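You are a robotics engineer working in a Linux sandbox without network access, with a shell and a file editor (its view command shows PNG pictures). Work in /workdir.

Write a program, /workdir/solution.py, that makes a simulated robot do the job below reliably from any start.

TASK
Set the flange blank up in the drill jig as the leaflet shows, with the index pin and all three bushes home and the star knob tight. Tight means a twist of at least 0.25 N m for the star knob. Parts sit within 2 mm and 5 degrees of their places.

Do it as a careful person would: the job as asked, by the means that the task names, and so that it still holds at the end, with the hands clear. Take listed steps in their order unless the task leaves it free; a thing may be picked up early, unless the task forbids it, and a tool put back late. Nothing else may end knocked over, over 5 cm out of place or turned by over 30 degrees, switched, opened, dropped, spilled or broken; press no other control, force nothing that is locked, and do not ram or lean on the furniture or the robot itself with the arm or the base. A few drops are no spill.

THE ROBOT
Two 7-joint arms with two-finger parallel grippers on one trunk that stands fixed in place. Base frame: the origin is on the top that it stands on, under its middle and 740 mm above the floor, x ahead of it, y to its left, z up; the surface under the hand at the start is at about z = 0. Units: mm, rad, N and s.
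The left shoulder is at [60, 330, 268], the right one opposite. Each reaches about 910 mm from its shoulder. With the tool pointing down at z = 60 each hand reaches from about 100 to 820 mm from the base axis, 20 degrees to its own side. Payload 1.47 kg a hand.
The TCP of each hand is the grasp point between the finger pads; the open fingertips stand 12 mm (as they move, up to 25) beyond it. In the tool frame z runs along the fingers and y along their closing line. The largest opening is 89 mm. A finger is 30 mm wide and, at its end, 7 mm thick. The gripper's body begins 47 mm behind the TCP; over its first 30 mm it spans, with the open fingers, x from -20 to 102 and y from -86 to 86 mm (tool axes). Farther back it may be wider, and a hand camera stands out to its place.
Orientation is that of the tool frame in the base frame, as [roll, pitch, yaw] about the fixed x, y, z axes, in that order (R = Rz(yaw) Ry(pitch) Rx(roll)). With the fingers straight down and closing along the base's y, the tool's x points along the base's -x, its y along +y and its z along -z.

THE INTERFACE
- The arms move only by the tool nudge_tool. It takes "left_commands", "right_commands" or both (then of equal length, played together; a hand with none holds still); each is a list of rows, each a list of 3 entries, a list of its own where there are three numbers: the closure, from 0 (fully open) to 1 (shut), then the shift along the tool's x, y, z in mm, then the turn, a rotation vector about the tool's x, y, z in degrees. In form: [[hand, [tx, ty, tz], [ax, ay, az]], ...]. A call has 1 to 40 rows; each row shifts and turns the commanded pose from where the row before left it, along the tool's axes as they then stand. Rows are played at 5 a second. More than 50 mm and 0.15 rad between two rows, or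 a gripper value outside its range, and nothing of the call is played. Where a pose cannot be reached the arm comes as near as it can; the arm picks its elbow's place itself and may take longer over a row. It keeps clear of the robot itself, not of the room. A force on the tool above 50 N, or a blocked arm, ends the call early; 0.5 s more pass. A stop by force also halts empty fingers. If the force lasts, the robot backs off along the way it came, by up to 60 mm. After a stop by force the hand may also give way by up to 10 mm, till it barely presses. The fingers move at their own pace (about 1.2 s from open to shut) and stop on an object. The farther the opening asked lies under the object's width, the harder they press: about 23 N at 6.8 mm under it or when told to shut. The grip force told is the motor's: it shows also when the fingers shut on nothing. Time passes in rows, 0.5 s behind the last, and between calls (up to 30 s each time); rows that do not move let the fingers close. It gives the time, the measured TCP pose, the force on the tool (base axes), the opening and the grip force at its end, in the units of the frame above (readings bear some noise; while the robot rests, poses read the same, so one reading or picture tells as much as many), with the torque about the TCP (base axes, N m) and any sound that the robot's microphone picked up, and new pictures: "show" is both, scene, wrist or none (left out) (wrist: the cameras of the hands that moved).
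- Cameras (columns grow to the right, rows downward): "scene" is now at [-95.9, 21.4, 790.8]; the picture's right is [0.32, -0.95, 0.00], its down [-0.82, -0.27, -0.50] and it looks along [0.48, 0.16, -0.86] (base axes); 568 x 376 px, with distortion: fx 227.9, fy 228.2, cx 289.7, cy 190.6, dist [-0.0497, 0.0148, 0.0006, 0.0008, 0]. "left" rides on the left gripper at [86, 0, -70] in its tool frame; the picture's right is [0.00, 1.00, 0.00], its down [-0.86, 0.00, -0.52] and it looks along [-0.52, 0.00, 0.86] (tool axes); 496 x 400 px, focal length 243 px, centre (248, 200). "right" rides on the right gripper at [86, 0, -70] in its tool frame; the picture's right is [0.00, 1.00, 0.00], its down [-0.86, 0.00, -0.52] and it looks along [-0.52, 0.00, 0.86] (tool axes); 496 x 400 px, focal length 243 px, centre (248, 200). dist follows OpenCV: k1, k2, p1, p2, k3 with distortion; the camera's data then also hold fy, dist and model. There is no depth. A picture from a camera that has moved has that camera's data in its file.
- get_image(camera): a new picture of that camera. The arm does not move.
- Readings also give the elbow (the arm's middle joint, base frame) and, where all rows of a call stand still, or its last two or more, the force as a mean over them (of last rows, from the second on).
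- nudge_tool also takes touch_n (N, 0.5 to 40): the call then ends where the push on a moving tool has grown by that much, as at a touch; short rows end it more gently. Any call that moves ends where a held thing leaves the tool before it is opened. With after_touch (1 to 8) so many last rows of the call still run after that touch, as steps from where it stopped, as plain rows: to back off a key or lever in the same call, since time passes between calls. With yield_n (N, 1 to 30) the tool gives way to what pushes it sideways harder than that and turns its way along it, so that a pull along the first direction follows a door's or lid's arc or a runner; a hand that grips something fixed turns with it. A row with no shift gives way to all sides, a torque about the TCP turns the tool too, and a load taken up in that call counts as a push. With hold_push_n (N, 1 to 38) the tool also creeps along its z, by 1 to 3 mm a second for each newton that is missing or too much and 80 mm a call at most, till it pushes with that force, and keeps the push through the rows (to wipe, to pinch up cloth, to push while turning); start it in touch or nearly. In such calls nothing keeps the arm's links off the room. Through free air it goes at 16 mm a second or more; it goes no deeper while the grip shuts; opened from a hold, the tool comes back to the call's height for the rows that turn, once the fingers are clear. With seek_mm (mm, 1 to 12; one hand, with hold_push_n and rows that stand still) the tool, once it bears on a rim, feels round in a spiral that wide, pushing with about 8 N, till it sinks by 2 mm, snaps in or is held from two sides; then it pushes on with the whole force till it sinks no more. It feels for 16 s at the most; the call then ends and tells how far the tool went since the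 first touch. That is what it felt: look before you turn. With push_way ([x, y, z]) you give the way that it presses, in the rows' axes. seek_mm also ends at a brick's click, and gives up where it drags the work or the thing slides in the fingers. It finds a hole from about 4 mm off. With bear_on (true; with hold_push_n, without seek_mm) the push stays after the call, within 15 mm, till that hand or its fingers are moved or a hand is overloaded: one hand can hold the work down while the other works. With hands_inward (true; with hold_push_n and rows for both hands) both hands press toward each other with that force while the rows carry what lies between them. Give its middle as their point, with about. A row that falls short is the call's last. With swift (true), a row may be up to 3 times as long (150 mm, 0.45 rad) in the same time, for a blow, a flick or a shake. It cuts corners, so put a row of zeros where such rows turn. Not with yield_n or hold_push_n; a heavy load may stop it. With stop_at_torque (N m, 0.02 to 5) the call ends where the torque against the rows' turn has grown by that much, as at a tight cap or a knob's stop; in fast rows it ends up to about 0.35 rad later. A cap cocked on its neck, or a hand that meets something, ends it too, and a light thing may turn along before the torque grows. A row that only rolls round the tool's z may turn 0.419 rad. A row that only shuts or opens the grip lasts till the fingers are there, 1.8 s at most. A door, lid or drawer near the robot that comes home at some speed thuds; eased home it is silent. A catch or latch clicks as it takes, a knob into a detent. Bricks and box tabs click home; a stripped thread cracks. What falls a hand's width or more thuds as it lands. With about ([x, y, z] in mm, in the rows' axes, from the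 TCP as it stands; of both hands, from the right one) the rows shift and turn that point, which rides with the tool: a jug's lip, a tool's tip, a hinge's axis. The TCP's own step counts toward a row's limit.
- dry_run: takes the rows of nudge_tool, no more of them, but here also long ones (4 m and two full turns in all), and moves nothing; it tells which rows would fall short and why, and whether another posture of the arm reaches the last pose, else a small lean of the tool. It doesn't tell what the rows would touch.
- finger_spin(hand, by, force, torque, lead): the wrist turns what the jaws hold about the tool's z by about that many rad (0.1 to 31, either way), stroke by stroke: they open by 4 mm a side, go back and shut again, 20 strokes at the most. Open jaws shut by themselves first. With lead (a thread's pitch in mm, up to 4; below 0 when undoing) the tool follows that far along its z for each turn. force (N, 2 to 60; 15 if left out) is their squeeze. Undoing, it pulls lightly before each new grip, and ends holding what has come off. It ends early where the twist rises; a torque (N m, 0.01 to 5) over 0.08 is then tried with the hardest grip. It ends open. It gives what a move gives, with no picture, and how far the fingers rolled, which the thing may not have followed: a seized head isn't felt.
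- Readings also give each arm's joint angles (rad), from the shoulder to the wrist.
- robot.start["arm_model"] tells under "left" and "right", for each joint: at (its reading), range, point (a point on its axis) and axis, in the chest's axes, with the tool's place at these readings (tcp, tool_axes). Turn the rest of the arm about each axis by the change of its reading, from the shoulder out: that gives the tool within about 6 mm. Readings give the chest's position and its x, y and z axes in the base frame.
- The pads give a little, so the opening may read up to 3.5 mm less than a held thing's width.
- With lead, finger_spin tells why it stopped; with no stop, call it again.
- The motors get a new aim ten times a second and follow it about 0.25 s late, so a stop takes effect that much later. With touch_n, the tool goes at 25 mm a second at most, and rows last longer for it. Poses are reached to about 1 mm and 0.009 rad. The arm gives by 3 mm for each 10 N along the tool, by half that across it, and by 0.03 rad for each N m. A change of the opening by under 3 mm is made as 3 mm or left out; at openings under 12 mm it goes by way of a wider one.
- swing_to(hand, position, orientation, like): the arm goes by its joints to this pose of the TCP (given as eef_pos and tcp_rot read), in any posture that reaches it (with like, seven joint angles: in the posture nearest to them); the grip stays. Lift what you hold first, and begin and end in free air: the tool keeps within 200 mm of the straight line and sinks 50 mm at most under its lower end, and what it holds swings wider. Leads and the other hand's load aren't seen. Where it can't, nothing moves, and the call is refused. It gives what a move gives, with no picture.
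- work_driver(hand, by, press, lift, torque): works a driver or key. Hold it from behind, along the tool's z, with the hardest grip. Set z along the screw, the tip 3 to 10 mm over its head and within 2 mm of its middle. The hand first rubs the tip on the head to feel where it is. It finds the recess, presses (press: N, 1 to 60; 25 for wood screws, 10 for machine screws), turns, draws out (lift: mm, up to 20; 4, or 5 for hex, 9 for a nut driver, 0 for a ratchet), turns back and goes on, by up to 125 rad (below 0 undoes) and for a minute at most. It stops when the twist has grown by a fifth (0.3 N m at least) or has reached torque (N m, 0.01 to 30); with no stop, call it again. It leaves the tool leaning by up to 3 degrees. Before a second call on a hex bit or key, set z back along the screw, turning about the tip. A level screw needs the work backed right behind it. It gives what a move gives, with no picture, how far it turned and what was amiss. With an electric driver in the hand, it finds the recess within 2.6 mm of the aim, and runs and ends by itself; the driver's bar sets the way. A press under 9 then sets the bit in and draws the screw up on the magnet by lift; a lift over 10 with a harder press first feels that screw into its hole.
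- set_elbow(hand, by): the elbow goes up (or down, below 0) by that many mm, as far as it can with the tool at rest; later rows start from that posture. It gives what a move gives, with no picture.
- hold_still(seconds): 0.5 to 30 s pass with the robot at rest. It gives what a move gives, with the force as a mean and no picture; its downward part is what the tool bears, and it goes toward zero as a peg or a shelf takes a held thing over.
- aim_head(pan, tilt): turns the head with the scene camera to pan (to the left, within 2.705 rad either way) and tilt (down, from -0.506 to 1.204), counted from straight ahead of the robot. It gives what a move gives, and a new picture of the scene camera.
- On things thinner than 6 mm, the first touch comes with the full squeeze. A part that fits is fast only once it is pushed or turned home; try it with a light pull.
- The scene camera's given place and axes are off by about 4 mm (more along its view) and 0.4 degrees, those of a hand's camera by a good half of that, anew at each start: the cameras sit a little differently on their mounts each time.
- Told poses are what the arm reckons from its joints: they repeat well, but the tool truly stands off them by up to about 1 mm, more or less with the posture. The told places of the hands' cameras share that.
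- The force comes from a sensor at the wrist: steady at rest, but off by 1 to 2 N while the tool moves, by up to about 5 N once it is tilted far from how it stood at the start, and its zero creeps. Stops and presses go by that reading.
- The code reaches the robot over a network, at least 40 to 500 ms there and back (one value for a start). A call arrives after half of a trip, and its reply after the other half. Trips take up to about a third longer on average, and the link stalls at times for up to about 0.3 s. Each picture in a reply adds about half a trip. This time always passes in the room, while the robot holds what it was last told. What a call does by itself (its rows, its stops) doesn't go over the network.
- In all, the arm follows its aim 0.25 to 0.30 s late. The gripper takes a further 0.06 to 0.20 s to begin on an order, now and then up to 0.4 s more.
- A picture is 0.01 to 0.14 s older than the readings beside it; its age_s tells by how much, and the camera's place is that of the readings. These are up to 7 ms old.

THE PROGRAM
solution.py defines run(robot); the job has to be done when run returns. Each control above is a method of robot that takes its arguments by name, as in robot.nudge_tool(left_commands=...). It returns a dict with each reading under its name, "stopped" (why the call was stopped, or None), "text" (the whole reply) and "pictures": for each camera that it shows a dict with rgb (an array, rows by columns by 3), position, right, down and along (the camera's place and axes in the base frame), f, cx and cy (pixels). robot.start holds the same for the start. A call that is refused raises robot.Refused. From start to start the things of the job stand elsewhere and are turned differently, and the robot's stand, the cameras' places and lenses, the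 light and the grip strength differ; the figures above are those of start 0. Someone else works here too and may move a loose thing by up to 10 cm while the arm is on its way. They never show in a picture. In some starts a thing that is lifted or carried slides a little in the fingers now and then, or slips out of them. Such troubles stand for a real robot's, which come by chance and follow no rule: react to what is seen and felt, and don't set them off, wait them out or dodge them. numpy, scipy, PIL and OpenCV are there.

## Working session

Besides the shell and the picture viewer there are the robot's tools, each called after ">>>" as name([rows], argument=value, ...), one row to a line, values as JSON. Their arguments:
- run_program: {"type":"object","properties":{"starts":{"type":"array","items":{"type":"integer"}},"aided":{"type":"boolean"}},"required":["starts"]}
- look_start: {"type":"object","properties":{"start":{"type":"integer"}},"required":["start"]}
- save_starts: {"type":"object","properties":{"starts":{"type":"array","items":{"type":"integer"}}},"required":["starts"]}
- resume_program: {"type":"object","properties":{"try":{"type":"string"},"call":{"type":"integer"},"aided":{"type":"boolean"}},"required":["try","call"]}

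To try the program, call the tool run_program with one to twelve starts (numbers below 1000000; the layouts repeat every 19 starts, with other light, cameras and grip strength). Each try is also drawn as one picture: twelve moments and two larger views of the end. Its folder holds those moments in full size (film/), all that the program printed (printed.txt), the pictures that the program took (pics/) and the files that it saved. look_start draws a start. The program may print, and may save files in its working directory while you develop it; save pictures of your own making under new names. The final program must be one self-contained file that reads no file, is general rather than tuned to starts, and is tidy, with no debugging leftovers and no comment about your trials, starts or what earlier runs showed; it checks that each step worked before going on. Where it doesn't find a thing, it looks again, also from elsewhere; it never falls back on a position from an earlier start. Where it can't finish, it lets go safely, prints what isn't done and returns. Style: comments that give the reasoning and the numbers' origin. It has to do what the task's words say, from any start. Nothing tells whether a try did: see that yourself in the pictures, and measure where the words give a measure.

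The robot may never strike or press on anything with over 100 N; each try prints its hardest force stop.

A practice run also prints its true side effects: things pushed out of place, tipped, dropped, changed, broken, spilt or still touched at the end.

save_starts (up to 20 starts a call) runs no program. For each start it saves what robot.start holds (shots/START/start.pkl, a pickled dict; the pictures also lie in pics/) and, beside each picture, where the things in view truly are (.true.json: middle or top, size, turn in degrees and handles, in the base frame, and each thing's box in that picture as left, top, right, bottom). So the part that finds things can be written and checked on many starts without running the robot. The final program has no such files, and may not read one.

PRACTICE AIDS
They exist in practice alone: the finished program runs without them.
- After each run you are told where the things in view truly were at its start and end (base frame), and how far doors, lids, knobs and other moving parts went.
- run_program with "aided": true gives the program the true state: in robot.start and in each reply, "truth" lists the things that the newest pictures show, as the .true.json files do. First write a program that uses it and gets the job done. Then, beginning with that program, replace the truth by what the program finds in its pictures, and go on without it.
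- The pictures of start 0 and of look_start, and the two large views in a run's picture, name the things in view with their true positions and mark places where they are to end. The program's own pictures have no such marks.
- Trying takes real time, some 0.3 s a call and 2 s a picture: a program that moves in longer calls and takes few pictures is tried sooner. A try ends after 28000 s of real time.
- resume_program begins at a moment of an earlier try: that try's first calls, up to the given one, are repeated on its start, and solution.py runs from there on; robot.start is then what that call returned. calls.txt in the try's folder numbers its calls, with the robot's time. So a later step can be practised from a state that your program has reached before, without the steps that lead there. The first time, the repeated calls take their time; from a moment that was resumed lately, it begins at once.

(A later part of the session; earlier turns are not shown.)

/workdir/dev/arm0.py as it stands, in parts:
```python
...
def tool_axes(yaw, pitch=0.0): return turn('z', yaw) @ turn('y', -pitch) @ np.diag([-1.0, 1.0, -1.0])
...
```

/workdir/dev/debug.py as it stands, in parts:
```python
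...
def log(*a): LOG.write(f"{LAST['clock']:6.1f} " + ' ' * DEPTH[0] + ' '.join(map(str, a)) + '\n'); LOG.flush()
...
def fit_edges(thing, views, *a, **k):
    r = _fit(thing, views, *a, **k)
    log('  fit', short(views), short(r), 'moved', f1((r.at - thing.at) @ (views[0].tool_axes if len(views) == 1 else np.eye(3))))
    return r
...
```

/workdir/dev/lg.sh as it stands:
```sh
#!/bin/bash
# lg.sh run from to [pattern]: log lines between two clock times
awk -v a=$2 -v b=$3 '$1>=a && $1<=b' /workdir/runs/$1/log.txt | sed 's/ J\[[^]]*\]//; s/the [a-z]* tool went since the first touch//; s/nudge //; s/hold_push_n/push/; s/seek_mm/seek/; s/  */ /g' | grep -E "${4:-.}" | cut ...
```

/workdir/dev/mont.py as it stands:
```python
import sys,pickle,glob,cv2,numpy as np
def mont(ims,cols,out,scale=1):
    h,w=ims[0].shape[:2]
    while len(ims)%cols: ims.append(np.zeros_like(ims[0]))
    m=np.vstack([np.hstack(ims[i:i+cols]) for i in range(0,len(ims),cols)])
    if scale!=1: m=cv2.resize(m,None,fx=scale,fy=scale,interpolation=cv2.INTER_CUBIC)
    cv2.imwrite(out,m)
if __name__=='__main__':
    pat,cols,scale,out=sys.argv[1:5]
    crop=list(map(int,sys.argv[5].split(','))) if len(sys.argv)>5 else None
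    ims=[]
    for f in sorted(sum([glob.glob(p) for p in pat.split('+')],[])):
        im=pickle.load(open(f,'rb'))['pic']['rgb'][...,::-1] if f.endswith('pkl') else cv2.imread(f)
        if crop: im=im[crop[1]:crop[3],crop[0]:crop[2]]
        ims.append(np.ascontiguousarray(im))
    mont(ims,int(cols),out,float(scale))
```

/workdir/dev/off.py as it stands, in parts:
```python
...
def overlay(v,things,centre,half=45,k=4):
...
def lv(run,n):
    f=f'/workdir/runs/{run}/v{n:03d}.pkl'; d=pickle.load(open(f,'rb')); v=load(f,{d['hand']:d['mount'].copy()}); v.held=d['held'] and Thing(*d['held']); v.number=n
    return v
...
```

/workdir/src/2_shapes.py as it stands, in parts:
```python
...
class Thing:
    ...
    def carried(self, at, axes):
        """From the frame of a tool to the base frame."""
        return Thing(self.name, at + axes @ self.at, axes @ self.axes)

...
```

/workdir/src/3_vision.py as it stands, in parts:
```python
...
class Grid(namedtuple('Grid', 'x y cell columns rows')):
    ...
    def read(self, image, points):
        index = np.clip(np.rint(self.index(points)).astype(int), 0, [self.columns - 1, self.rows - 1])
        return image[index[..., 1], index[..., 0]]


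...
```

```bash
cd /workdir && W=170 dev/lg.sh 016_start33 165 340 'insert|push|!!|check_|plan|fit .v[0-9]*. ' | head -40; echo; W=200 dev/lg.sh 016_start43 38 260 '^[0-9.]* (>|!!|=|. [LR] )' | grep -v "calibrate [LR]" | head -100
```

```text
 170.4 > insert R blank
 175.6 fit (v30) <blank [389.2 50.9 113.2] y-29.6 t0.4 m0.93> moved [-0.0 0.5 -0.0]
 175.6 fit (v30) <blank [389.2 50.9 113.2] y-29.6 t0.4 m0.93> moved [-0.0 0.5 -4.0]
 175.6 fit (v30) <blank [389.2 50.9 113.2] y-29.6 t0.4 m0.91> moved [0.0 0.5 -8.0]
 175.6 = check_grip <blank [-0.2 0.4 37.2] y-75.2 t179.8 m0.00> pitch -0.2 tcp [389.5 50.5 150.4] TRUE [390 51 128] y-125.0 t0 
 180.5 . R 13 {'push': 10, 'yield_n': 2} [389.8 50.1 63.0] a[0.0 0.2 74.8] w35.5 F[-1.6 -1.5 8.3] 
 184.0 fit (v31) <blank [389.5 50.9 25.3] y-90.0 t0.0 m0.72> moved [0.0 0.1 0.7]
 184.0 = check_seat TRUE [390 50 41] y-125.0 t0 
 192.1 = plan (L P([445.9 431.9 37.4] y45 p0) 70) 
 199.2 fit (v32 v33) <plate [447.1 433.6 0.1] y-116.9 t0.0 m0.93> moved [1.2 1.7 0.1]
 199.2 fit (v32 v33) <plate [447.1 433.6 0.1] y-116.9 t0.0 m0.93> moved [4.1 4.9 -9.9]
 199.2 fit (v32 v33) <plate [447.1 433.6 0.1] y-116.9 t0.0 m0.93> moved [6.9 8.0 -19.9]
 199.2 fit (v32 v33) <plate [447.2 433.6 0.0] y-116.9 t0.0 m0.93> moved [0.0 0.0 0.0]
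 204.4 > insert L plate
 208.4 fit (v34) <plate [389.0 48.7 110.8] y-89.6 t0.5 m0.60> moved [0.0 -0.5 0.6]
 208.4 fit (v34) <plate [389.0 48.7 110.8] y-89.6 t0.5 m0.59> moved [0.0 -0.5 -3.4]
 208.4 fit (v34) <plate [390.6 48.2 101.8] y-90.1 t0.5 m0.11> moved [0.0 -2.1 1.6]
 208.4 = check_grip <plate [-0.5 -0.5 37.8] y-18.6 t179.8 m0.00> pitch -0.2 tcp [388.4 48.1 148.6] TRUE [389 32 124] y-90.0 t0 
 213.4 . L 13 {'push': 10, 'yield_n': 2} [389.8 48.7 73.0] a[0.2 0.0 71.2] w48.0 F[-1.5 1.2 7.1] 
 217.1 fit (v35) <plate [390.3 48.8 35.7] y-90.1 t0.0 m0.85> moved [-0.0 -0.0 0.3]
 217.1 = check_seat TRUE [390 33 49] y-90.0 t0 
 220.8 = plan (R P([590.1 -378.3 53.5] y-60 p0) 29.5) 
 228.3 fit (v36 v37) <pin [587.9 -378.2 -0.9] y0.0 t0.0 m1.00> moved [0.2 -0.7 -0.9]
 228.3 fit (v36 v37) <pin [587.9 -378.2 -0.9] y0.0 t0.0 m1.00> moved [2.6 -4.8 -10.9]
 228.3 fit (v36 v37) <pin [587.9 -378.2 -0.9] y0.0 t0.0 m1.00> moved [5.1 -8.9 -20.9]
 228.3 fit (v36 v37) <pin [587.9 -378.2 -0.9] y0.0 t0.0 m1.00> moved [-6.2 9.9 25.1]
 228.3 fit (v36 v37) <pin [587.6 -377.8 0.0] y0.0 t0.0 m1.00> moved [-0.3 0.4 0.0]
 232.8 > insert R pin
 236.7 fit (v38) <pin [388.7 -22.7 93.4] y45.2 t0.4 m0.44> moved [0.0 0.0 0.6]
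 236.7 fit (v38) <pin [388.7 -22.7 90.0] y45.2 t0.4 m0.00> moved [0.0 0.0 0.0]
 236.7 fit (v38) <pin [388.7 -22.7 86.0] y45.2 t0.4 m0.00> moved [0.0 0.0 0.0]
 236.7 = check_grip <pin [0.1 0.1 54.2] y120.0 t179.9 m0.00> pitch -0.1 tcp [388.5 -22.8 147.6] TRUE [389 -23 116] y-75.0 t1 
 236.7 fit (v38) <plate [389.9 50.0 36.0] y-89.6 t0.0 m0.88> moved [-0.5 -0.8 0.0]
 242.1 . R 15 {'push': 10, 'yield_n': 2} [390.3 -23.8 75.2] a[0.1 0.0 -14.9] w17.6 F[-1.7 -1.6 11.1] 
 246.2 fit (v39) <pin [390.4 -23.8 21.3] y-89.6 t0.0 m1.00> moved [-0.0 0.1 0.7]
 246.2 = check_seat TRUE [390 -24 44] y-74.0 t0 
 252.8 = plan (L P([330.1 145.9 38.0] y-75 p0) 42) 
 263.3 fit (v40 v41) <bush [330.5 142.4 2.1] y0.0 t0.0 m0.93> moved [-0.1 0.5 2.1]
 263.3 fit (v40 v41) <bush [330.5 142.4 2.1] y0.0 t0.0 m0.93> moved [1.2 -3.8 -7.9]
 263.3 fit (v40 v41) <bush [328.8 146.5 13.5] y0.0 t0.0 m0.30> moved [0.7 -3.9 -6.5]
```

```bash
cd /workdir && cat > dev/lg.sh <<'E'
#!/bin/bash
# lg.sh run from to [pattern] [anti-pattern]: log lines between two clock times
awk -v a=$2 -v b=$3 '$1>=a && $1<=b' /workdir/runs/$1/log.txt | sed -E 's/ J\[[^]]*\]//; s/the [a-z]* tool went since the first touch//; s/nudge //; s/hold_push_n/push/; s/seek_mm/seek/; s/ +/ /g; s/^ //; s/ m0.00//g; s/ y0.0 t0.0//g; s/ t0.0//g; s/(; the commanded|\(the readings).*//; s/stopped in //'"; s/'//g" | grep -E "${4:-.}" | grep -Ev "${5:-^$}" | cut -c1-${W:-170}
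E
W=190 dev/lg.sh 016_start43 38 215 '.' 'fit|look|calibrate'
```

```text
38.3 . R 5 [315.7 -44.1 301.3] w88.8 F[0.0 -0.2 0.4] 
39.3 = survey (<jig [336.6 199.2 0.0] y-90.0 m0.63>)<blank [191.8 288.0 0.0] m0.93> <plate [472.9 516.1 0.0] y120.0 m0.90> <pin [209.0 12.0 0.0] m0.55> <bush [306.6 -43.4 0.0] m0.58> <bush [
53.9 . R 19 [278.8 -619.4 321.5] w88.8 F[-0.1 0.3 0.0] 
53.9 = plan (L P([191.7 288.2 40.9] y105 p20) 58) 
57.5 . L 12 [336.0 198.1 230.0] w88.8 F[0.3 -0.4 -0.2] 
59.8 . L 2 [337.0 199.8 140.3] w88.8 F[0.2 -0.1 -0.1] 
64.6 . L 14 [336.2 198.5 139.7] w88.8 F[0.5 0.0 -0.1] 
69.2 . L 14 [337.1 199.6 139.8] w88.8 F[0.1 -0.1 -0.4] 
75.5 . L 20 [280.8 621.0 319.2] w88.8 F[0.0 -0.1 0.0] 
75.5 = plan (R P([191.6 287.9 40.9] y-150 p20) 58) 
84.5 . R 25 [341.6 200.6 228.3] w88.8 F[-0.1 0.2 0.1] 
86.8 . R 2 [341.0 200.1 140.6] w88.8 F[0.0 0.4 0.1] 
91.9 . R 15 [341.2 200.1 139.3] w88.8 F[-0.2 0.0 -0.1] 
96.6 . R 14 [341.9 200.2 140.5] w88.8 F[-0.1 0.1 -0.2] 
97.5 = plan (R P([191.6 287.9 40.9] y-150 p20) 58) 
103.1 . R 5 [191.7 288.0 149.2] w58.0 F[0.3 -0.5 -0.2] 
104.1 = sight <blank [191.8 288.0 0.0] m0.95> TRUE [192 288 15] y-46.0 t0 
105.6 . R 3 [192.2 287.7 72.6] w58.0 F[-0.1 0.2 0.6] 
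106.6 = sight <blank [192.4 287.8 0.0] m0.99> TRUE [192 288 15] y-46.0 t0 
106.6 > pick R <blank [192.4 287.8 0.0] m0.99> 
107.9 . R 1 [192.3 288.6 62.3] w58.0 F[0.1 0.0 0.2] 
109.8 . R 6 {touch_n: 6} [192.2 288.3 41.0] w58.0 F[-0.2 -0.3 0.3] 
111.9 . R 1 [192.0 288.8 40.8] w36.0 F[0.4 -0.4 1.3] 
111.9 > set_down R 20
116.2 . R 40 [211.0 236.8 150.1] w0.0 F[0.2 -0.3 0.3] | STOP row 5 (right hand): the held thing left the tool
116.2 !! set_down the flange blank slipped out of the fingers
116.2 > fetch flange blank
116.2 > survey 
122.6 . R 28 [279.1 -620.3 320.0] w0.0 F[-0.4 0.4 -0.4] 
124.4 . L 4 [248.1 594.4 300.6] w88.8 F[0.0 0.1 -0.6] 
127.8 . L 5 [449.5 607.7 315.8] w88.8 F[0.0 0.0 -0.4] 
131.2 . L 7 [472.9 289.8 316.8] w88.8 F[0.5 -0.3 -0.3] 
134.1 . L 5 [276.4 279.7 299.5] w88.8 F[0.3 -0.2 -0.5] 
138.9 . L 14 [279.0 620.5 321.1] w88.8 F[0.5 -0.2 -0.4] 
142.5 . R 14 [276.9 -267.7 300.7] w0.0 F[-0.4 -0.2 0.3] 
145.5 . R 5 [475.7 -279.1 315.7] w0.0 F[-0.5 0.2 0.0] 
148.9 . R 7 [475.4 27.9 317.0] w0.0 F[0.0 -0.2 -0.2] 
151.7 . R 5 [271.4 33.7 300.7] w0.0 F[-0.8 -0.4 0.3] 
152.7 = survey (<jig [339.9 199.8 0.0] y-90.1>)<blank [193.5 286.7 0.0] m0.97> <plate [472.9 516.1 0.0] y120.0 m0.91> <pin [211.2 12.0 0.0] m0.58> <bush [308.2 -43.6 0.0] m0.73> <bush [146.7
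152.7 = plan (R P([193.4 286.7 40.9] y-165 p20) 58) 
163.5 . R 28 [220.4 195.8 202.6] w58.0 F[-1.2 0.3 -0.6] | STOP row 20 (left hand): the arm was blocked (arm near the other arm)
163.5 !! fetch the right hand did not arrive: row 20 (left hand): the arm was blocked (arm near the other arm)
163.5 > fetch flange blank
174.2 . R 23 [280.8 -620.4 320.2] w58.0 F[-0.6 0.1 -0.2] 
174.2 = plan (L P([193.5 286.9 40.9] y105 p20) 58) 
177.7 . L 10 [193.1 287.2 149.1] w58.0 F[0.3 0.0 0.0] 
178.7 = sight <blank [193.5 286.7 0.0] m0.94> TRUE [192 288 15] y-47.0 t0 
181.7 . L 3 [194.1 287.5 72.2] w58.0 F[0.3 -0.4 -0.4] 
182.7 = sight <blank [193.1 287.0 0.0] m0.93> TRUE [192 288 15] y-47.0 t0 
182.7 > pick L <blank [193.1 287.0 0.0] m0.93> 
183.9 . L 1 [192.7 287.3 62.6] w58.0 F[0.5 -0.1 -0.1] 
185.9 . L 6 {touch_n: 6} [193.5 287.5 40.9] w58.0 F[0.2 -0.2 0.0] 
187.4 . L 1 [193.1 287.2 41.1] w36.0 F[0.5 -0.2 0.1] 
187.4 > set_down L 20
191.7 . L 16 [320.8 399.9 53.1] w35.5 F[0.4 0.0 -2.3] 
193.3 . L 4 {touch_n: 3} [320.2 400.0 44.1] w35.5 F[0.1 -0.2 -2.5] | STOP row 4 (left hand): the force on the tool changed by as much as was asked
194.7 . L 1 [320.3 400.0 44.2] w51.1 F[0.1 -0.1 -0.1] 
195.9 . L 2 [320.5 399.7 89.4] w51.1 F[0.0 -0.3 -0.4] 
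195.9 = plan (L P([320.0 400.0 37.2] y150 p0) 58) 
197.6 . L 3 [320.2 400.4 150.1] w58.3 F[0.7 -0.6 -0.2] 
198.6 = sight <blank [321.7 400.0 0.0] m0.94> TRUE [320 400 15] y-5.0 t0 
200.1 . L 3 [321.4 400.1 71.5] w58.3 F[0.1 -0.1 -0.3] 
201.1 = sight <blank [321.3 399.8 0.0] m1.00> TRUE [320 400 15] y-5.0 t0 
201.1 > pick L <blank [321.3 399.8 0.0] m1.00> 
202.6 . L 1 [321.2 399.7 61.7] w58.3 F[0.2 0.1 -0.7] 
204.8 . L 7 {touch_n: 6} [321.2 399.6 37.1] w58.3 F[0.0 -0.3 -0.1] 
206.4 . L 1 [321.3 399.7 37.1] w35.5 F[0.2 -0.3 -0.2] 
206.4 = fetch L cpu1.1
206.4 > insert L blank
209.2 . L 10 [341.9 198.9 149.6] w35.5 F[0.3 -0.4 -2.4] 
210.2 = check_grip <blank [-0.2 -0.7 36.7] y-30.0 t179.7> pitch -0.3 tcp [341.7 199.1 149.8] TRUE [341 201 128] y-50.0 t1 
212.0 . L 4 [340.8 199.8 86.7] w35.5 F[0.2 -0.1 -2.6] 
```

```bash
cd /workdir && W=200 dev/lg.sh 016_start43 212 480 'insert|push|!!|check_|plan|fit .v[0-9]*. <plate [^ ]* [^ ]* 36.0|STOP|sight'
```

```text
215.4 . L 13 {push: 10, yield_n: 2} [340.5 198.1 63.0] a[-0.1 -0.2 104.6] w35.5 F[-1.2 -1.0 6.8] 
219.3 = check_seat TRUE [340 200 41] y-51.0 t0 
219.3 = plan (L P([472.9 516.1 37.4] y150 p0) 70) 
223.4 = sight <plate [472.9 516.1 0.0] y120.0 m0.86> TRUE [465 530 13] y118.0 t0 
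225.9 = sight <plate [473.6 515.1 0.0] y117.9 m0.90> TRUE [465 530 13] y118.0 t0 
231.9 > insert L plate
238.9 = check_grip <plate [-0.1 0.3 35.7] y-147.4 t179.9> pitch 0.1 tcp [340.8 200.3 150.5] TRUE [341 182 126] y-91.0 t0 
244.1 . L 13 {push: 10, yield_n: 2} [340.8 199.4 88.4] a[-0.1 0.1 -57.2] w47.5 F[-0.2 -0.2 7.5] 
247.2 . L 12 {push: 14, yield_n: 2} [340.7 199.6 88.2] a[-0.1 0.2 -57.1] w47.5 F[-1.7 0.6 10.3] 
250.4 . L 12 {push: 14, yield_n: 2} [340.6 199.6 88.0] a[-0.2 0.2 -57.1] w47.5 F[-0.9 2.0 12.4] 
254.0 = check_grip <plate [-0.1 0.3 35.7] y-147.4 t179.9> pitch 0.1 tcp [337.7 201.4 143.2] TRUE [337 184 118] y-93.0 t4 
259.2 . L 13 {push: 10, yield_n: 2} [340.9 199.7 86.9] a[0.4 -0.2 -57.3] w47.5 F[-1.2 0.8 6.7] 
262.1 . L 11 {push: 14, yield_n: 2} [340.8 199.8 86.7] a[0.3 0.0 -57.3] w47.5 F[-0.9 0.5 10.2] 
265.1 . L 11 {push: 14, yield_n: 2} [340.7 199.9 86.6] a[0.3 0.3 -57.3] w47.5 F[0.3 -2.1 9.0] 
266.7 !! insert the jig plate does not go in
271.4 . L 4 {touch_n: 3} [319.5 439.2 37.5] w47.5 F[0.2 -0.5 -3.5] | STOP row 4 (left hand): the force on the tool changed by as much as was asked
277.5 = plan (L P([320.0 440.0 37.4] y-15 p0) 70) 
280.2 = sight <plate [322.9 440.0 0.0] y-60.0 m0.87> TRUE [330 425 13] y-58.0 t0 
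282.9 = sight <plate [322.4 438.8 0.0] y-58.1 m0.93> TRUE [330 425 13] y-58.0 t0 
288.4 > insert L plate
293.4 = check_grip <plate [-0.4 0.3 37.8] y-137.9 t179.8> pitch 0.2 tcp [343.5 200.4 150.2] TRUE [343 184 126] y-90.0 t0 
298.7 . L 13 {push: 10, yield_n: 2} [340.8 199.6 72.9] a[0.1 0.6 -48.3] w48.0 F[0.6 -0.1 6.6] 
302.6 = check_seat TRUE [340 184 49] y-92.0 t0 
302.6 = plan (L P([211.2 12.0 53.5] y-105 p0) 39.5) 
306.9 = sight <pin [212.0 12.0 0.0] m0.63> TRUE [210 12 22] y90.0 t0 
309.7 = sight <pin [212.0 12.2 0.0] m1.00> TRUE [210 12 22] y90.0 t0 
314.5 > insert L pin
318.0 = check_grip <pin [0.3 2.0 53.1] y74.7 t179.6> pitch 0.2 tcp [339.6 125.9 150.5] TRUE [339 126 119] y121.0 t1 
318.0 fit (v43) <plate [341.0 199.6 36.0] y-91.4 m0.83> moved [0.0 -0.4 -0.0]
323.4 . L 15 {push: 10, yield_n: 2} [339.9 125.7 75.2] a[-0.5 0.4 -75.1] w18.0 F[1.2 -0.8 6.2] 
327.4 !! check_seat the index pin is not home
330.1 = plan (L P([341.2 126.2 75.7] y-75 p0) 39.5) 
332.9 = sight <pin [341.2 125.4 22.3] m0.70> TRUE [340 126 44] y121.0 t0 
335.3 = sight <pin [341.2 125.3 21.1] m0.98> TRUE [340 126 44] y121.0 t0 
340.1 > insert L pin
342.3 = check_grip <pin [0.6 1.2 52.8] y104.9 t180.0> pitch -0.0 tcp [339.7 125.1 149.7] TRUE [339 126 119] y121.0 t1 
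342.3 fit (v47) <plate [340.8 199.4 36.0] y-89.7 m0.85> moved [-0.2 -0.2 0.0]
347.6 . L 15 {push: 10, yield_n: 2} [340.6 124.4 73.8] a[-0.4 0.0 -75.3] w18.0 F[-0.2 0.9 10.5] 
352.1 = check_seat TRUE [340 126 44] y120.0 t0 
352.1 = plan (L P([308.2 -41.6 38.0] y-90 p0) 42) 
356.9 = sight <bush [309.6 -43.6 0.0] m0.73> TRUE [308 -43 12] y53.0 t0 
359.4 = sight <bush [309.6 -43.7 0.0] m0.92> TRUE [308 -43 12] y53.0 t0 
364.0 > insert L bush
367.8 = check_grip <bush [-1.6 1.6 37.6] y90.1 t179.9> pitch 0.1 tcp [340.6 239.7 151.0] TRUE [340 238 125] y53.0 t1 
367.8 fit (v51) <plate [341.8 200.1 36.0] y-90.0 m0.85> moved [0.7 1.0 0.0]
372.3 . L 10 {push: 10, yield_n: 2} [340.7 240.6 73.6] a[-0.5 0.1 -89.5] w19.9 F[-0.2 2.4 11.1] 
374.1 . L 5 {push: 6, yield_n: 1.5} [340.0 240.7 73.8] a[-0.5 0.1 -89.5] w19.9 F[-0.6 0.9 7.4] 
380.2 . L 10 {push: 8} [340.8 240.4 73.3] a[0.0 0.3 -89.6] w19.9 F[-1.7 -1.4 5.6] 
386.2 . L 10 {push: 16} [341.0 240.2 73.2] a[0.1 -0.1 -89.1] w19.9 F[-6.7 2.9 15.4] 
392.4 . L 10 {push: 6, yield_n: 1} [341.1 240.5 73.4] a[-0.1 0.1 -89.6] w19.9 F[0.5 -0.6 4.5] 
398.5 . L 10 {push: 10, yield_n: 2} [340.9 240.5 74.7] a[0.0 -360.0 -89.5] w19.9 F[0.2 1.8 9.1] 
404.7 . L 10 {push: 16, yield_n: 2} [341.2 240.7 74.0] a[-0.2 0.1 -89.5] w19.9 F[0.0 -0.8 14.8] 
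415.7 . L 3 {push: 12, seek: 3} [339.2 239.8 73.3] a[-0.4 -0.1 -89.7] w19.9 F[0.1 0.9 1.5] =[-2.0, -0.7, -0.3] | STOP row 3 (left hand): it sank and bears again, or is held from two sides
421.8 . L 10 {push: 8} [340.1 240.9 83.1] a[-0.2 0.3 -89.7] w19.9 F[-2.7 -2.2 7.5] 
427.7 . L 10 {push: 16} [340.4 240.8 73.1] a[0.0 360.0 -89.4] w19.9 F[-6.2 -0.2 16.4] 
433.9 . L 10 {push: 6, yield_n: 1} [339.9 240.8 73.2] a[0.0 360.0 -89.4] w19.9 F[-2.5 0.8 7.6] 
440.0 . L 10 {push: 10, yield_n: 2} [340.7 241.0 73.5] a[-0.1 0.2 -89.3] w19.9 F[0.9 1.0 9.2] 
446.1 . L 10 {push: 16, yield_n: 2} [340.7 240.8 73.3] a[-0.0 -360.0 -89.4] w19.9 F[-0.4 1.8 15.3] 
467.5 . L 3 {push: 12, seek: 3} [339.6 241.0 73.3] a[-0.0 0.2 -90.3] w19.9 F[0.4 -1.6 1.3] =[-0.9, -0.2, 0.1] | STOP row 3 (left hand): it sank and bears again, or is held from two sides
469.0 . L 3 [339.7 241.2 95.2] w0.0 F[0.2 0.0 0.2] | STOP row 3 (left hand): the held thing left the tool
479.2 = plan (R P([145.3 171.9 38.0] y45 p0) 42) 
```

```bash
cd /workdir && W=200 dev/lg.sh 016_start43 225 256 '.' ; W=200 dev/lg.sh 016_start43 316 328 'fit|look'; W=200 dev/lg.sh 016_start43 69 70 'calibrate'; python3 - <<'E'
exec(open('/workdir/dev/off.py').read())
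ims=[]
for n in (36,37,43):
    v=lv('016_start43',n); h=v.held.carried(v.tool_at,v.tool_axes)
    ims.append(overlay(v,[(h,'edges')],h.middle,half=110,k=2))
cv2.imwrite('/workdir/pics/a.png',np.hstack(ims))
E
```

```text
225.0 . L 3 [473.2 515.3 67.9] w70.3 F[0.5 -0.6 -0.4] 
225.9 . look v34 L P([473.2 515.6 68.4] y150 p-0)
225.9 fit (v33 v34) <plate [473.5 515.2 -0.2] y117.9 m0.91> moved [0.6 -1.0 -0.2]
225.9 fit (v33 v34) <plate [473.5 515.2 -0.2] y117.9 m0.91> moved [-2.9 1.1 -10.2]
225.9 fit (v33 v34) <plate [473.5 515.2 -0.2] y117.9 m0.91> moved [-6.4 3.1 -20.2]
225.9 fit (v33 v34) <plate [473.6 515.1 0.0] y117.9 m0.90> moved [0.1 -0.0 0.0]
225.9 = sight <plate [473.6 515.1 0.0] y117.9 m0.90> TRUE [465 530 13] y118.0 t0 
225.9 > pick L <plate [473.6 515.1 0.0] y117.9 m0.90> 
227.6 . L 1 [473.3 515.2 57.4] w70.3 F[0.3 -0.4 0.1] 
229.6 . L 6 {touch_n: 6} [473.5 515.2 37.0] w70.3 F[0.3 -0.3 -0.2] 
231.9 . L 1 [473.9 515.3 37.2] w48.0 F[0.6 0.0 -0.3] 
231.9 = fetch L 
231.9 > insert L plate
237.9 . L 26 [340.6 200.1 150.3] w48.0 F[-0.1 -0.4 -3.2] 
238.9 . look v35 L P([340.8 200.3 150.5] y-58 p0)
238.9 fit (v35) <plate [341.2 200.2 114.8] y-90.6 t0.3 m0.42> moved [0.0 0.4 -1.5]
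238.9 fit (v35) <plate [340.8 199.9 110.2] y-89.8 t0.3 m0.11> moved [0.0 -0.1 -0.9]
238.9 fit (v35) <plate [341.0 200.0 104.0] y-93.4 t0.3 m0.08> moved [0.0 0.1 1.3]
238.9 = check_grip <plate [-0.1 0.3 35.7] y-147.4 t179.9> pitch 0.1 tcp [340.8 200.3 150.5] TRUE [341 182 126] y-91.0 t0 
240.7 . L 4 [340.9 199.5 95.7] w47.5 F[0.2 -0.4 -3.3] 
244.1 . L 13 {push: 10, yield_n: 2} [340.8 199.4 88.4] a[-0.1 0.1 -57.2] w47.5 F[-0.2 -0.2 7.5] 
247.2 . L 12 {push: 14, yield_n: 2} [340.7 199.6 88.2] a[-0.1 0.2 -57.1] w47.5 F[-1.7 0.6 10.3] 
250.4 . L 12 {push: 14, yield_n: 2} [340.6 199.6 88.0] a[-0.2 0.2 -57.1] w47.5 F[-0.9 2.0 12.4] 
251.9 . L 4 [337.6 201.4 143.4] w47.5 F[0.3 -0.5 -3.6] 
252.9 . L 1 [337.6 201.4 143.2] w47.5 F[0.3 -0.6 -3.8] 
254.0 . look v36 L P([337.7 201.4 143.2] y-58 p-1)
254.0 fit (v36) <plate [337.7 201.7 106.8] y-90.9 t0.7 m0.26> moved [0.0 0.0 0.7]
254.0 fit (v36) <plate [337.6 201.7 104.4] y-94.9 t0.7 m0.29> moved [0.0 -0.1 -1.0]
254.0 fit (v36) <plate [337.6 201.7 99.9] y-88.8 t0.7 m0.10> moved [0.0 -0.0 -0.5]
254.0 = check_grip <plate [-0.1 0.3 35.7] y-147.4 t179.9> pitch 0.1 tcp [337.7 201.4 143.2] TRUE [337 184 118] y-93.0 t4 
255.8 . L 4 [341.9 198.9 95.6] w47.5 F[0.0 -0.1 -3.1] 
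318.0 . look v43 L P([339.6 125.9 150.5] y-75 p0)
318.0 fit (v43) <pin [341.7 126.7 97.5] y30.6 t0.5 m0.65> moved [0.0 1.9 -0.6]
318.0 fit (v43) <pin [340.8 126.5 98.1] y30.6 t0.5 m0.39> moved [0.0 1.0 -5.3]
318.0 fit (v43) <pin [339.9 126.2 88.8] y30.6 t0.5> moved [0.0 0.0 0.0]
318.0 fit (v43) <plate [341.0 199.6 36.0] y-91.4 m0.83> moved [0.0 -0.4 -0.0]
327.4 . look v44 L P([339.0 127.0 117.2] y-75 p-0)
327.4 fit (v44) <pin [341.2 126.2 22.3] y-91.4 m1.00> moved [-0.0 2.1 -0.3]Traceback (most recent call last):
  File "<stdin>", line 4, in <module>
AttributeError: 'NoneType' object has no attribute 'carried'
```

View /workdir/pics/a.png

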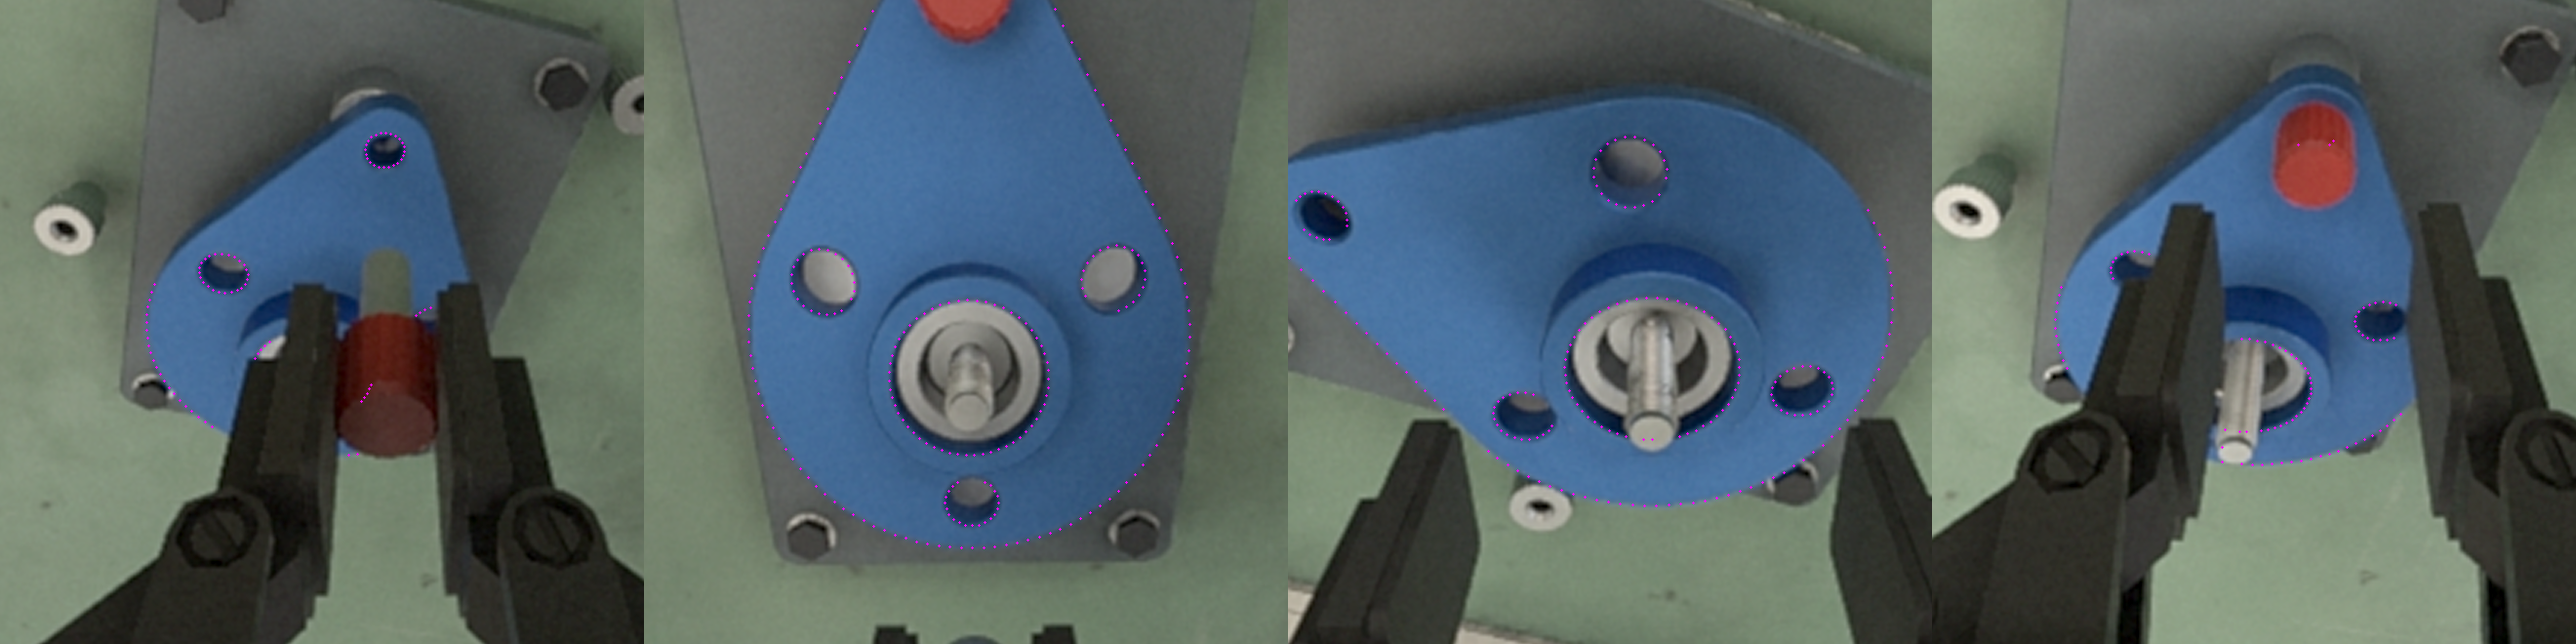

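```bash
cd /workdir && W=200 dev/lg.sh 016_start43 50 100 'calibrate|fit'; python3 - <<'E'
exec(open('/workdir/dev/off.py').read())
ims=[]
for n,half,k in ((35,120,2),(36,120,2),(43,60,4)):
    v=lv('016_start43',n); h=v.held.carried(v.tool_at,v.tool_axes); print(v.mount, v.held.at)
    im=overlay(v,[(h,'edges' if n<40 else 'o')],h.middle,half=half,k=k)
    ims.append(im)
cv2.imwrite('/workdir/pics/a.png',np.hstack(ims))
E
```

```text
53.9 > calibrate L
70.2 fit (v9 v10 v11 v12) <jig [341.3 199.7 0.0] y-89.7 m0.81> moved [4.7 0.6 0.0]
70.2 = calibrate [-0.19 1.64 -0.69 0.04 -0.12 -0.05]<jig [341.3 199.7 0.0] y-89.7> 
75.5 > calibrate R
97.5 fit (v13 v14 v15 v16) <jig [339.9 199.8 0.0] y-90.1 m0.83> moved [-1.4 0.0 0.0]
97.5 = calibrate [-2.00 0.81 0.08 -0.10 0.17 0.16]<jig [339.9 199.8 0.0] y-90.1> 
[-0.19  1.64 -0.69  0.04 -0.12 -0.05] [-0.07 -0.02 37.2 ]
[-0.19  1.64 -0.69  0.04 -0.12 -0.05] [-0.07  0.34 35.72]
[-0.19  1.64 -0.69  0.04 -0.12 -0.05] [ 0.33  0.16 53.7 ]
```

View /workdir/pics/a.png

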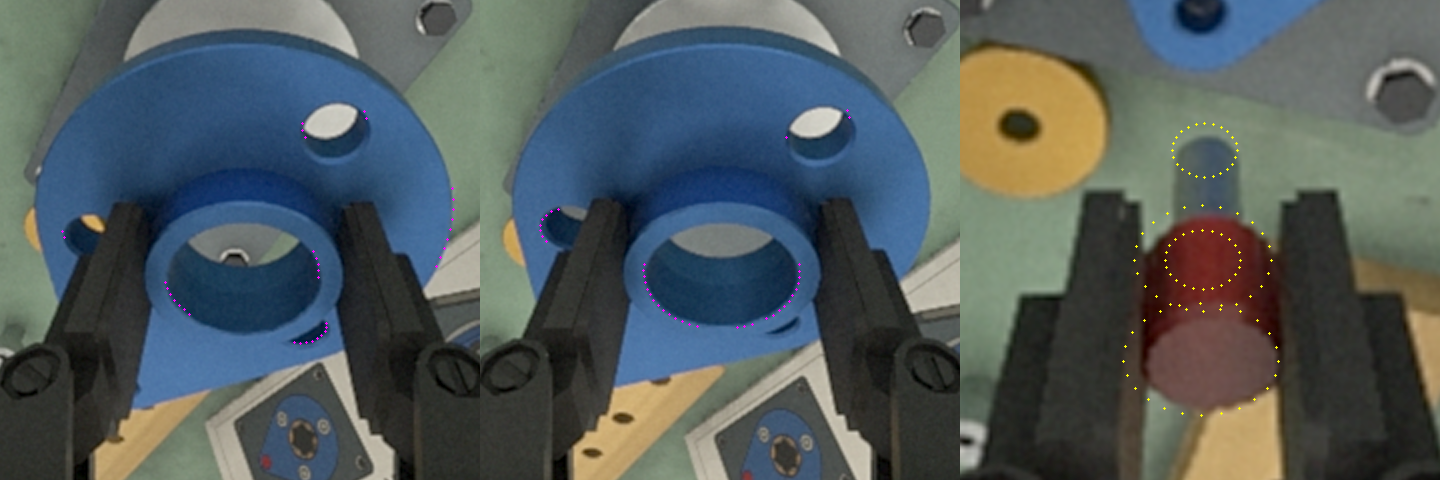

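```bash
cd /workdir && W=150 dev/lg.sh 016_start43 293 303 '.' fit; W=150 dev/lg.sh 016_start43 323 328 '.' fit; W=150 dev/lg.sh 016_start33 180 184 '.' fit; grep -h "hold_push\|push" runs/016_start43/calls.txt | head -2 | cut -c1-600; cut -c1-130 runs/016_start43/exp.txt
```

```text
293.4 . look v39 L P([343.5 200.4 150.2] y-47 p-0)
293.4 = check_grip <plate [-0.4 0.3 37.8] y-137.9 t179.8> pitch 0.2 tcp [343.5 200.4 150.2] TRUE [343 184 126] y-90.0 t0 
295.3 . L 4 [340.2 199.2 97.1] w48.0 F[0.5 -0.3 -3.4] 
298.7 . L 13 {push: 10, yield_n: 2} [340.8 199.6 72.9] a[0.1 0.6 -48.3] w48.0 F[0.6 -0.1 6.6] 
300.4 . L 1 [340.6 199.7 72.8] w64.3 F[0.6 -0.5 -0.3] 
301.6 . L 2 [339.0 200.9 113.4] w64.3 F[0.4 -0.6 -0.7] 
302.6 . look v40 L P([339.1 200.9 113.0] y-48 p0)
302.6 = check_seat TRUE [340 184 49] y-92.0 t0 
302.6 > fetch index pin
302.6 = plan (L P([211.2 12.0 53.5] y-105 p0) 39.5) 
323.4 . L 15 {push: 10, yield_n: 2} [339.9 125.7 75.2] a[-0.5 0.4 -75.1] w18.0 F[1.2 -0.8 6.2] 
325.2 . L 1 [339.8 125.9 75.6] w33.6 F[0.3 -0.3 0.1] 
326.4 . L 2 [338.8 127.3 116.2] w33.6 F[0.5 0.1 -0.1] 
327.4 . look v44 L P([339.0 127.0 117.2] y-75 p-0)
327.4 !! check_seat the index pin is not home
180.5 . R 13 {push: 10, yield_n: 2} [389.8 50.1 63.0] a[0.0 0.2 74.8] w35.5 F[-1.6 -1.5 8.3] 
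182.0 . R 1 [389.5 50.0 63.1] w51.1 F[0.0 -0.1 0.6] 
183.1 . R 2 [388.5 48.4 102.2] w51.1 F[0.1 0.0 0.2] 
184.0 . look v31 R P([388.5 48.3 102.6] y75 p-0)
184.0 = check_seat TRUE [390 50 41] y-125.0 t0 
184.0 > fetch jig plate
drill bush home [340.0 240.7 73.8] believed [340.2 240.7 74.6]
p8 off 0.7 way 0 start [0.8 0.0 15.3] end [0.8 -0.3 -0.5] F [-1.7 -1.4 5.6] tilt 0.3 2.8s 
p16 off 0.7 way 0 start [0.7 -0.8 14.8] end [1.0 -0.5 -0.6] F [-6.7 2.9 15.4] tilt 0.1 2.8s 
y6 off 0.7 way 0 start [0.6 0.3 14.9] end [1.1 -0.2 -0.4] F [0.5 -0.6 4.5] tilt 0.1 2.9s 
y10 off 0.7 way 0 start [0.5 0.1 14.7] end [0.9 -0.2 0.9] F [0.2 1.8 9.1] tilt 0.0 2.8s 
y16 off 0.7 way 0 start [1.3 0.4 14.5] end [1.2 0.0 0.2] F [0.0 -0.8 14.8] tilt 0.2 2.8s 
seek off 0.7 way 0 start [0.9 -0.2 15.6] end [-0.8 -0.9 -0.5] F [0.1 0.9 1.5] tilt 0.4 7.7s it sank and bears again, or is held fr
p8 off 1.2 way 90 start [-0.4 1.7 15.2] end [0.1 0.2 9.3] F [-2.7 -2.2 7.5] tilt 0.4 2.8s 
p16 off 1.2 way 90 start [0.2 1.1 15.2] end [0.4 0.1 -0.7] F [-6.2 -0.2 16.4] tilt 0.0 2.8s 
y6 off 1.2 way 90 start [0.3 0.8 14.9] end [-0.1 0.1 -0.6] F [-2.5 0.8 7.6] tilt 0.0 2.8s 
y10 off 1.2 way 90 start [1.0 1.2 15.4] end [0.7 0.3 -0.3] F [0.9 1.0 9.2] tilt 0.2 2.8s 
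y16 off 1.2 way 90 start [-0.1 1.4 14.9] end [0.7 0.1 -0.5] F [-0.4 1.8 15.3] tilt 0.0 2.8s 
seek off 1.2 way 90 start [0.3 0.9 14.7] end [-0.4 0.3 -0.5] F [0.4 -1.6 1.3] tilt 0.2 18.1s it sank and bears again, or is held f
```

```bash
cd /workdir && cat > dev/t_slide.py <<'E'
exec(open('/workdir/dev/off.py').read())
for run in sys.argv[1:]:
  for f in sorted(glob.glob(f'/workdir/runs/{run}/v*.pkl')):
    v=lv(run,int(f[-7:-4]))
    if not v.held or not v.mount.any(): continue
    p=v.held.carried(v.tool_at,v.tool_axes); x,y,z=v.tool_axes.T
    def show(r): return f'{(r.at-p.at)@v.tool_axes} t{r.tilt:.1f} m{r.match:.2f}'
    A=fit_edges(p,[v],[y,z],p.spins); B=fit_edges(A,[v],[x,y,z],p.spins); C=fit_edges(B,[v],[x,y,z],[*p.spins,y]); D=fit_edges(p,[v],[y,x],p.spins)
    print(run[-2:],v.number,p.name[-5:],'A',show(A),'D',show(D),'B',show(B),'C',show(C))
E
python3 dev/t_slide.py 016_start43 016_start33 013_start41 | sed 's/  */ /g' | cut -c1-190
```

```text
43 31 blank A [ 0. -0.64 -0.44] t0.5 m0.80 D [-0.35 -0.77 0. ] t0.5 m0.86 B [-0.22 -0.72 -0.19] t0.5 m0.84 C [-0.44 -0.79 0.01] t0.8 m0.86
43 35 plate A [ 0. 0.36 -1.48] t0.3 m0.42 D [-1.85 0.42 0. ] t0.3 m0.78 B [-2.43 0.47 0.65] t0.3 m0.82 C [-2.48 0.48 0.7 ] t0.4 m0.80
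43 36 plate A [0. 0. 0.69] t0.7 m0.26 D [-1.93 -0.03 0. ] t0.7 m0.32 B [-2.53 -0.09 2.19] t0.7 m0.56 C [-1.82 -0.09 2.41] t3.5 m0.85
43 39 plate A [0. 0.29 0.82] t0.4 m0.81 D [ 0.86 0.29 -0. ] t0.4 m0.69 B [0.23 0.3 0.67] t0.4 m0.79 C [0.09 0.29 0.82] t0.2 m0.78
43 43 x pin A [ 0. 1.87 -0.65] t0.5 m0.65 D [-0.65 1.72 0. ] t0.5 m0.67 B [-2.2 1.38 1.72] t0.5 m0.72 C [-6.32 1.12 -1.58] t11.3 m0.67
43 47 x pin A [ 0. 1.23 -0.47] t0.4 m0.67 D [-0.46 1.13 0. ] t0.4 m0.72 B [-1.56 0.92 1.28] t0.4 m0.74 C [-4.97 0.73 -1.65] t9.7 m0.76
43 51 bush A [-0. 1.56 -0.11] t0.3 m0.72 D [-0.12 1.56 -0. ] t0.3 m0.78 B [ 1.57 1.75 -1.59] t0.3 m0.89 C [-9.43 1.1 6.87] t6.4 m0.90
43 54 bush A [-0. -0.42 0.53] t0.1 m0.72 D [ 0.59 -0.44 0. ] t0.1 m0.61 B [-2.76 -0.37 3.01] t0.1 m0.84 C [-4.96 -0.33 4.59] t1.5 m0.84
43 55 bush A [-0. 0.12 -2.4 ] t1.1 m0.72 D [-2.75 0.14 0. ] t1.1 m0.82 B [-2.47 0.13 -0.25] t1.1 m0.82 C [-7.38 0.26 3.12] t4.9 m0.83
33 30 blank A [-0. 0.46 -0.02] t0.4 m0.93 D [-0.05 0.45 -0. ] t0.4 m0.93 B [-0.11 0.45 0.08] t0.4 m0.96 C [-0.1 0.45 0.08] t0.4 m0.96
33 34 plate A [ 0. -0.51 0.63] t0.5 m0.60 D [ 1.03 -0.43 0. ] t0.5 m0.79 B [ 0.99 -0.44 0.08] t0.5 m0.79 C [ 0.94 -0.44 0.13] t0.7 m0.81
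33 38 x pin A [0. 0.04 0.57] t0.4 m0.44 D [ 0.12 -0.71 0. ] t0.4 m0.56 B [-3.47 0.24 3.57] t0.4 m1.00 C [-7. 0.13 -0.43] t12.0 m1.00
33 42 bush A [ 0. 0.5 -0.32] t0.9 m0.72 D [-0.35 0.51 -0. ] t0.9 m0.72 B [-3.79 0.58 3.05] t0.9 m0.78 C [-9.09 0.57 6.59] t4.9 m0.80
41 15 blank A [-0. -0.69 2.96] t0.3 m0.83 D [ 1.2 0.5 -0. ] t0.3 m0.26 B [-0.1 -0.68 3.08] t0.3 m0.84 C [-0.03 -0.68 3.03] t0.3 m0.83
41 23 plate A [-0. -1.62 0.22] t0.0 m0.56 D [ 1.01 -1.77 -0. ] t0.0 m0.74 B [ 1.36 -1.76 -0.46] t0.0 m0.82 C [ 1.11 -1.78 -0.29] t0.4 m0.85
41 27 x pin A [-0. -0.01 -0.4 ] t0.0 m1.00 D [-0.42 -0.04 -0. ] t0.0 m1.00 B [-0.53 -0.06 0.11] t0.0 m1.00 C [ 1.75 -0.01 0.11] t4.1 m1.00
41 40 x pin A [ 0. 0.38 -0.34] t0.0 m1.00 D [-0.41 0.35 0. ] t0.0 m1.00 B [-1.02 0.33 0.61] t0.0 m1.00 C [0.53 0.36 0.73] t2.9 m1.00
41 46 bush A [ 0. -0.6 0.61] t0.2 m0.79 D [ 0.72 -0.71 0. ] t0.2 m0.74 B [-3.04 -0.44 3.19] t0.2 m0.89 C [-6.65 -0.4 5.65] t2.8 m0.90
41 47 bush A [ 0. -0.11 -1.06] t0.1 m0.88 D [-1.22 0.21 -0. ] t0.1 m1.00 B [-2.71 0.2 1.37] t0.1 m1.00 C [-6.24 0.21 3.89] t2.0 m1.00
41 52 bush A [-0. -0.09 0.58] t0.2 m0.83 D [ 0.66 -0.13 0. ] t0.2 m0.78 B [-2.02 -0.01 2.29] t0.2 m0.83 C [-10.62 -0.09 8.09] t6.4 m0.86
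41 64 bush A [-0. 0.49 0.25] t0.7 m0.72 D [0.25 0.42 0. ] t0.7 m0.72 B [-2.6 0.64 2.63] t0.7 m0.79 C [-6.27 0.63 5.26] t2.7 m0.80
41 68 bush A [0. 0.81 0.38] t0.3 m0.78 D [0.41 0.19 0. ] t0.3 m0.67 B [-0.47 0.76 0.8 ] t0.3 m0.78 C [-12.23 0.44 9.47] t7.7 m0.90
41 73 bush A [ 0. 0.55 -0.07] t0.5 m0.67 D [-0.08 0.55 -0. ] t0.5 m0.63 B [-2.48 0.65 2.13] t0.5 m0.72 C [-10.32 0.57 7.62] t6.7 m0.82
41 77 bush A [0. 0.16 0.18] t0.3 m0.65 D [0.18 0.1 0. ] t0.3 m0.65 B [-4.53 0.47 4.29] t0.3 m0.74 C [-12.11 0.46 9.41] t7.0 m0.82
41 81 bush A [ 0. 0.66 -0.2 ] t0.2 m0.72 D [-0.2 0.64 -0. ] t0.2 m0.68 B [-0.41 0.83 0.2 ] t0.2 m0.83 C [-9.74 0.58 7.07] t6.1 m0.86
41 97 bush A [-0. -0.76 2.19] t0.3 m0.83 D [ 2.07 -1.23 -0. ] t0.3 m0.63 B [-2.84 -0.51 4.93] t0.3 m0.84 C [-4.89 -0.5 6.45] t1.9 m0.90
41 101 bush A [ 0. -0.76 1.09] t0.4 m0.67 D [ 0.66 -1.32 0. ] t0.4 m0.56 B [-4.09 -0.51 4.89] t0.4 m1.00 C [-5.66 -0.49 6.05] t0.9 m0.95
41 105 asher A [-0. -0.3 1.36] t0.0 m0.77 D [ 1.16 -0.51 -0. ] t0.0 m0.68 B [ 0.23 -0.3 1.12] t0.0 m0.78 C [-1.79 -0.28 3.07] t1.7 m0.80
```

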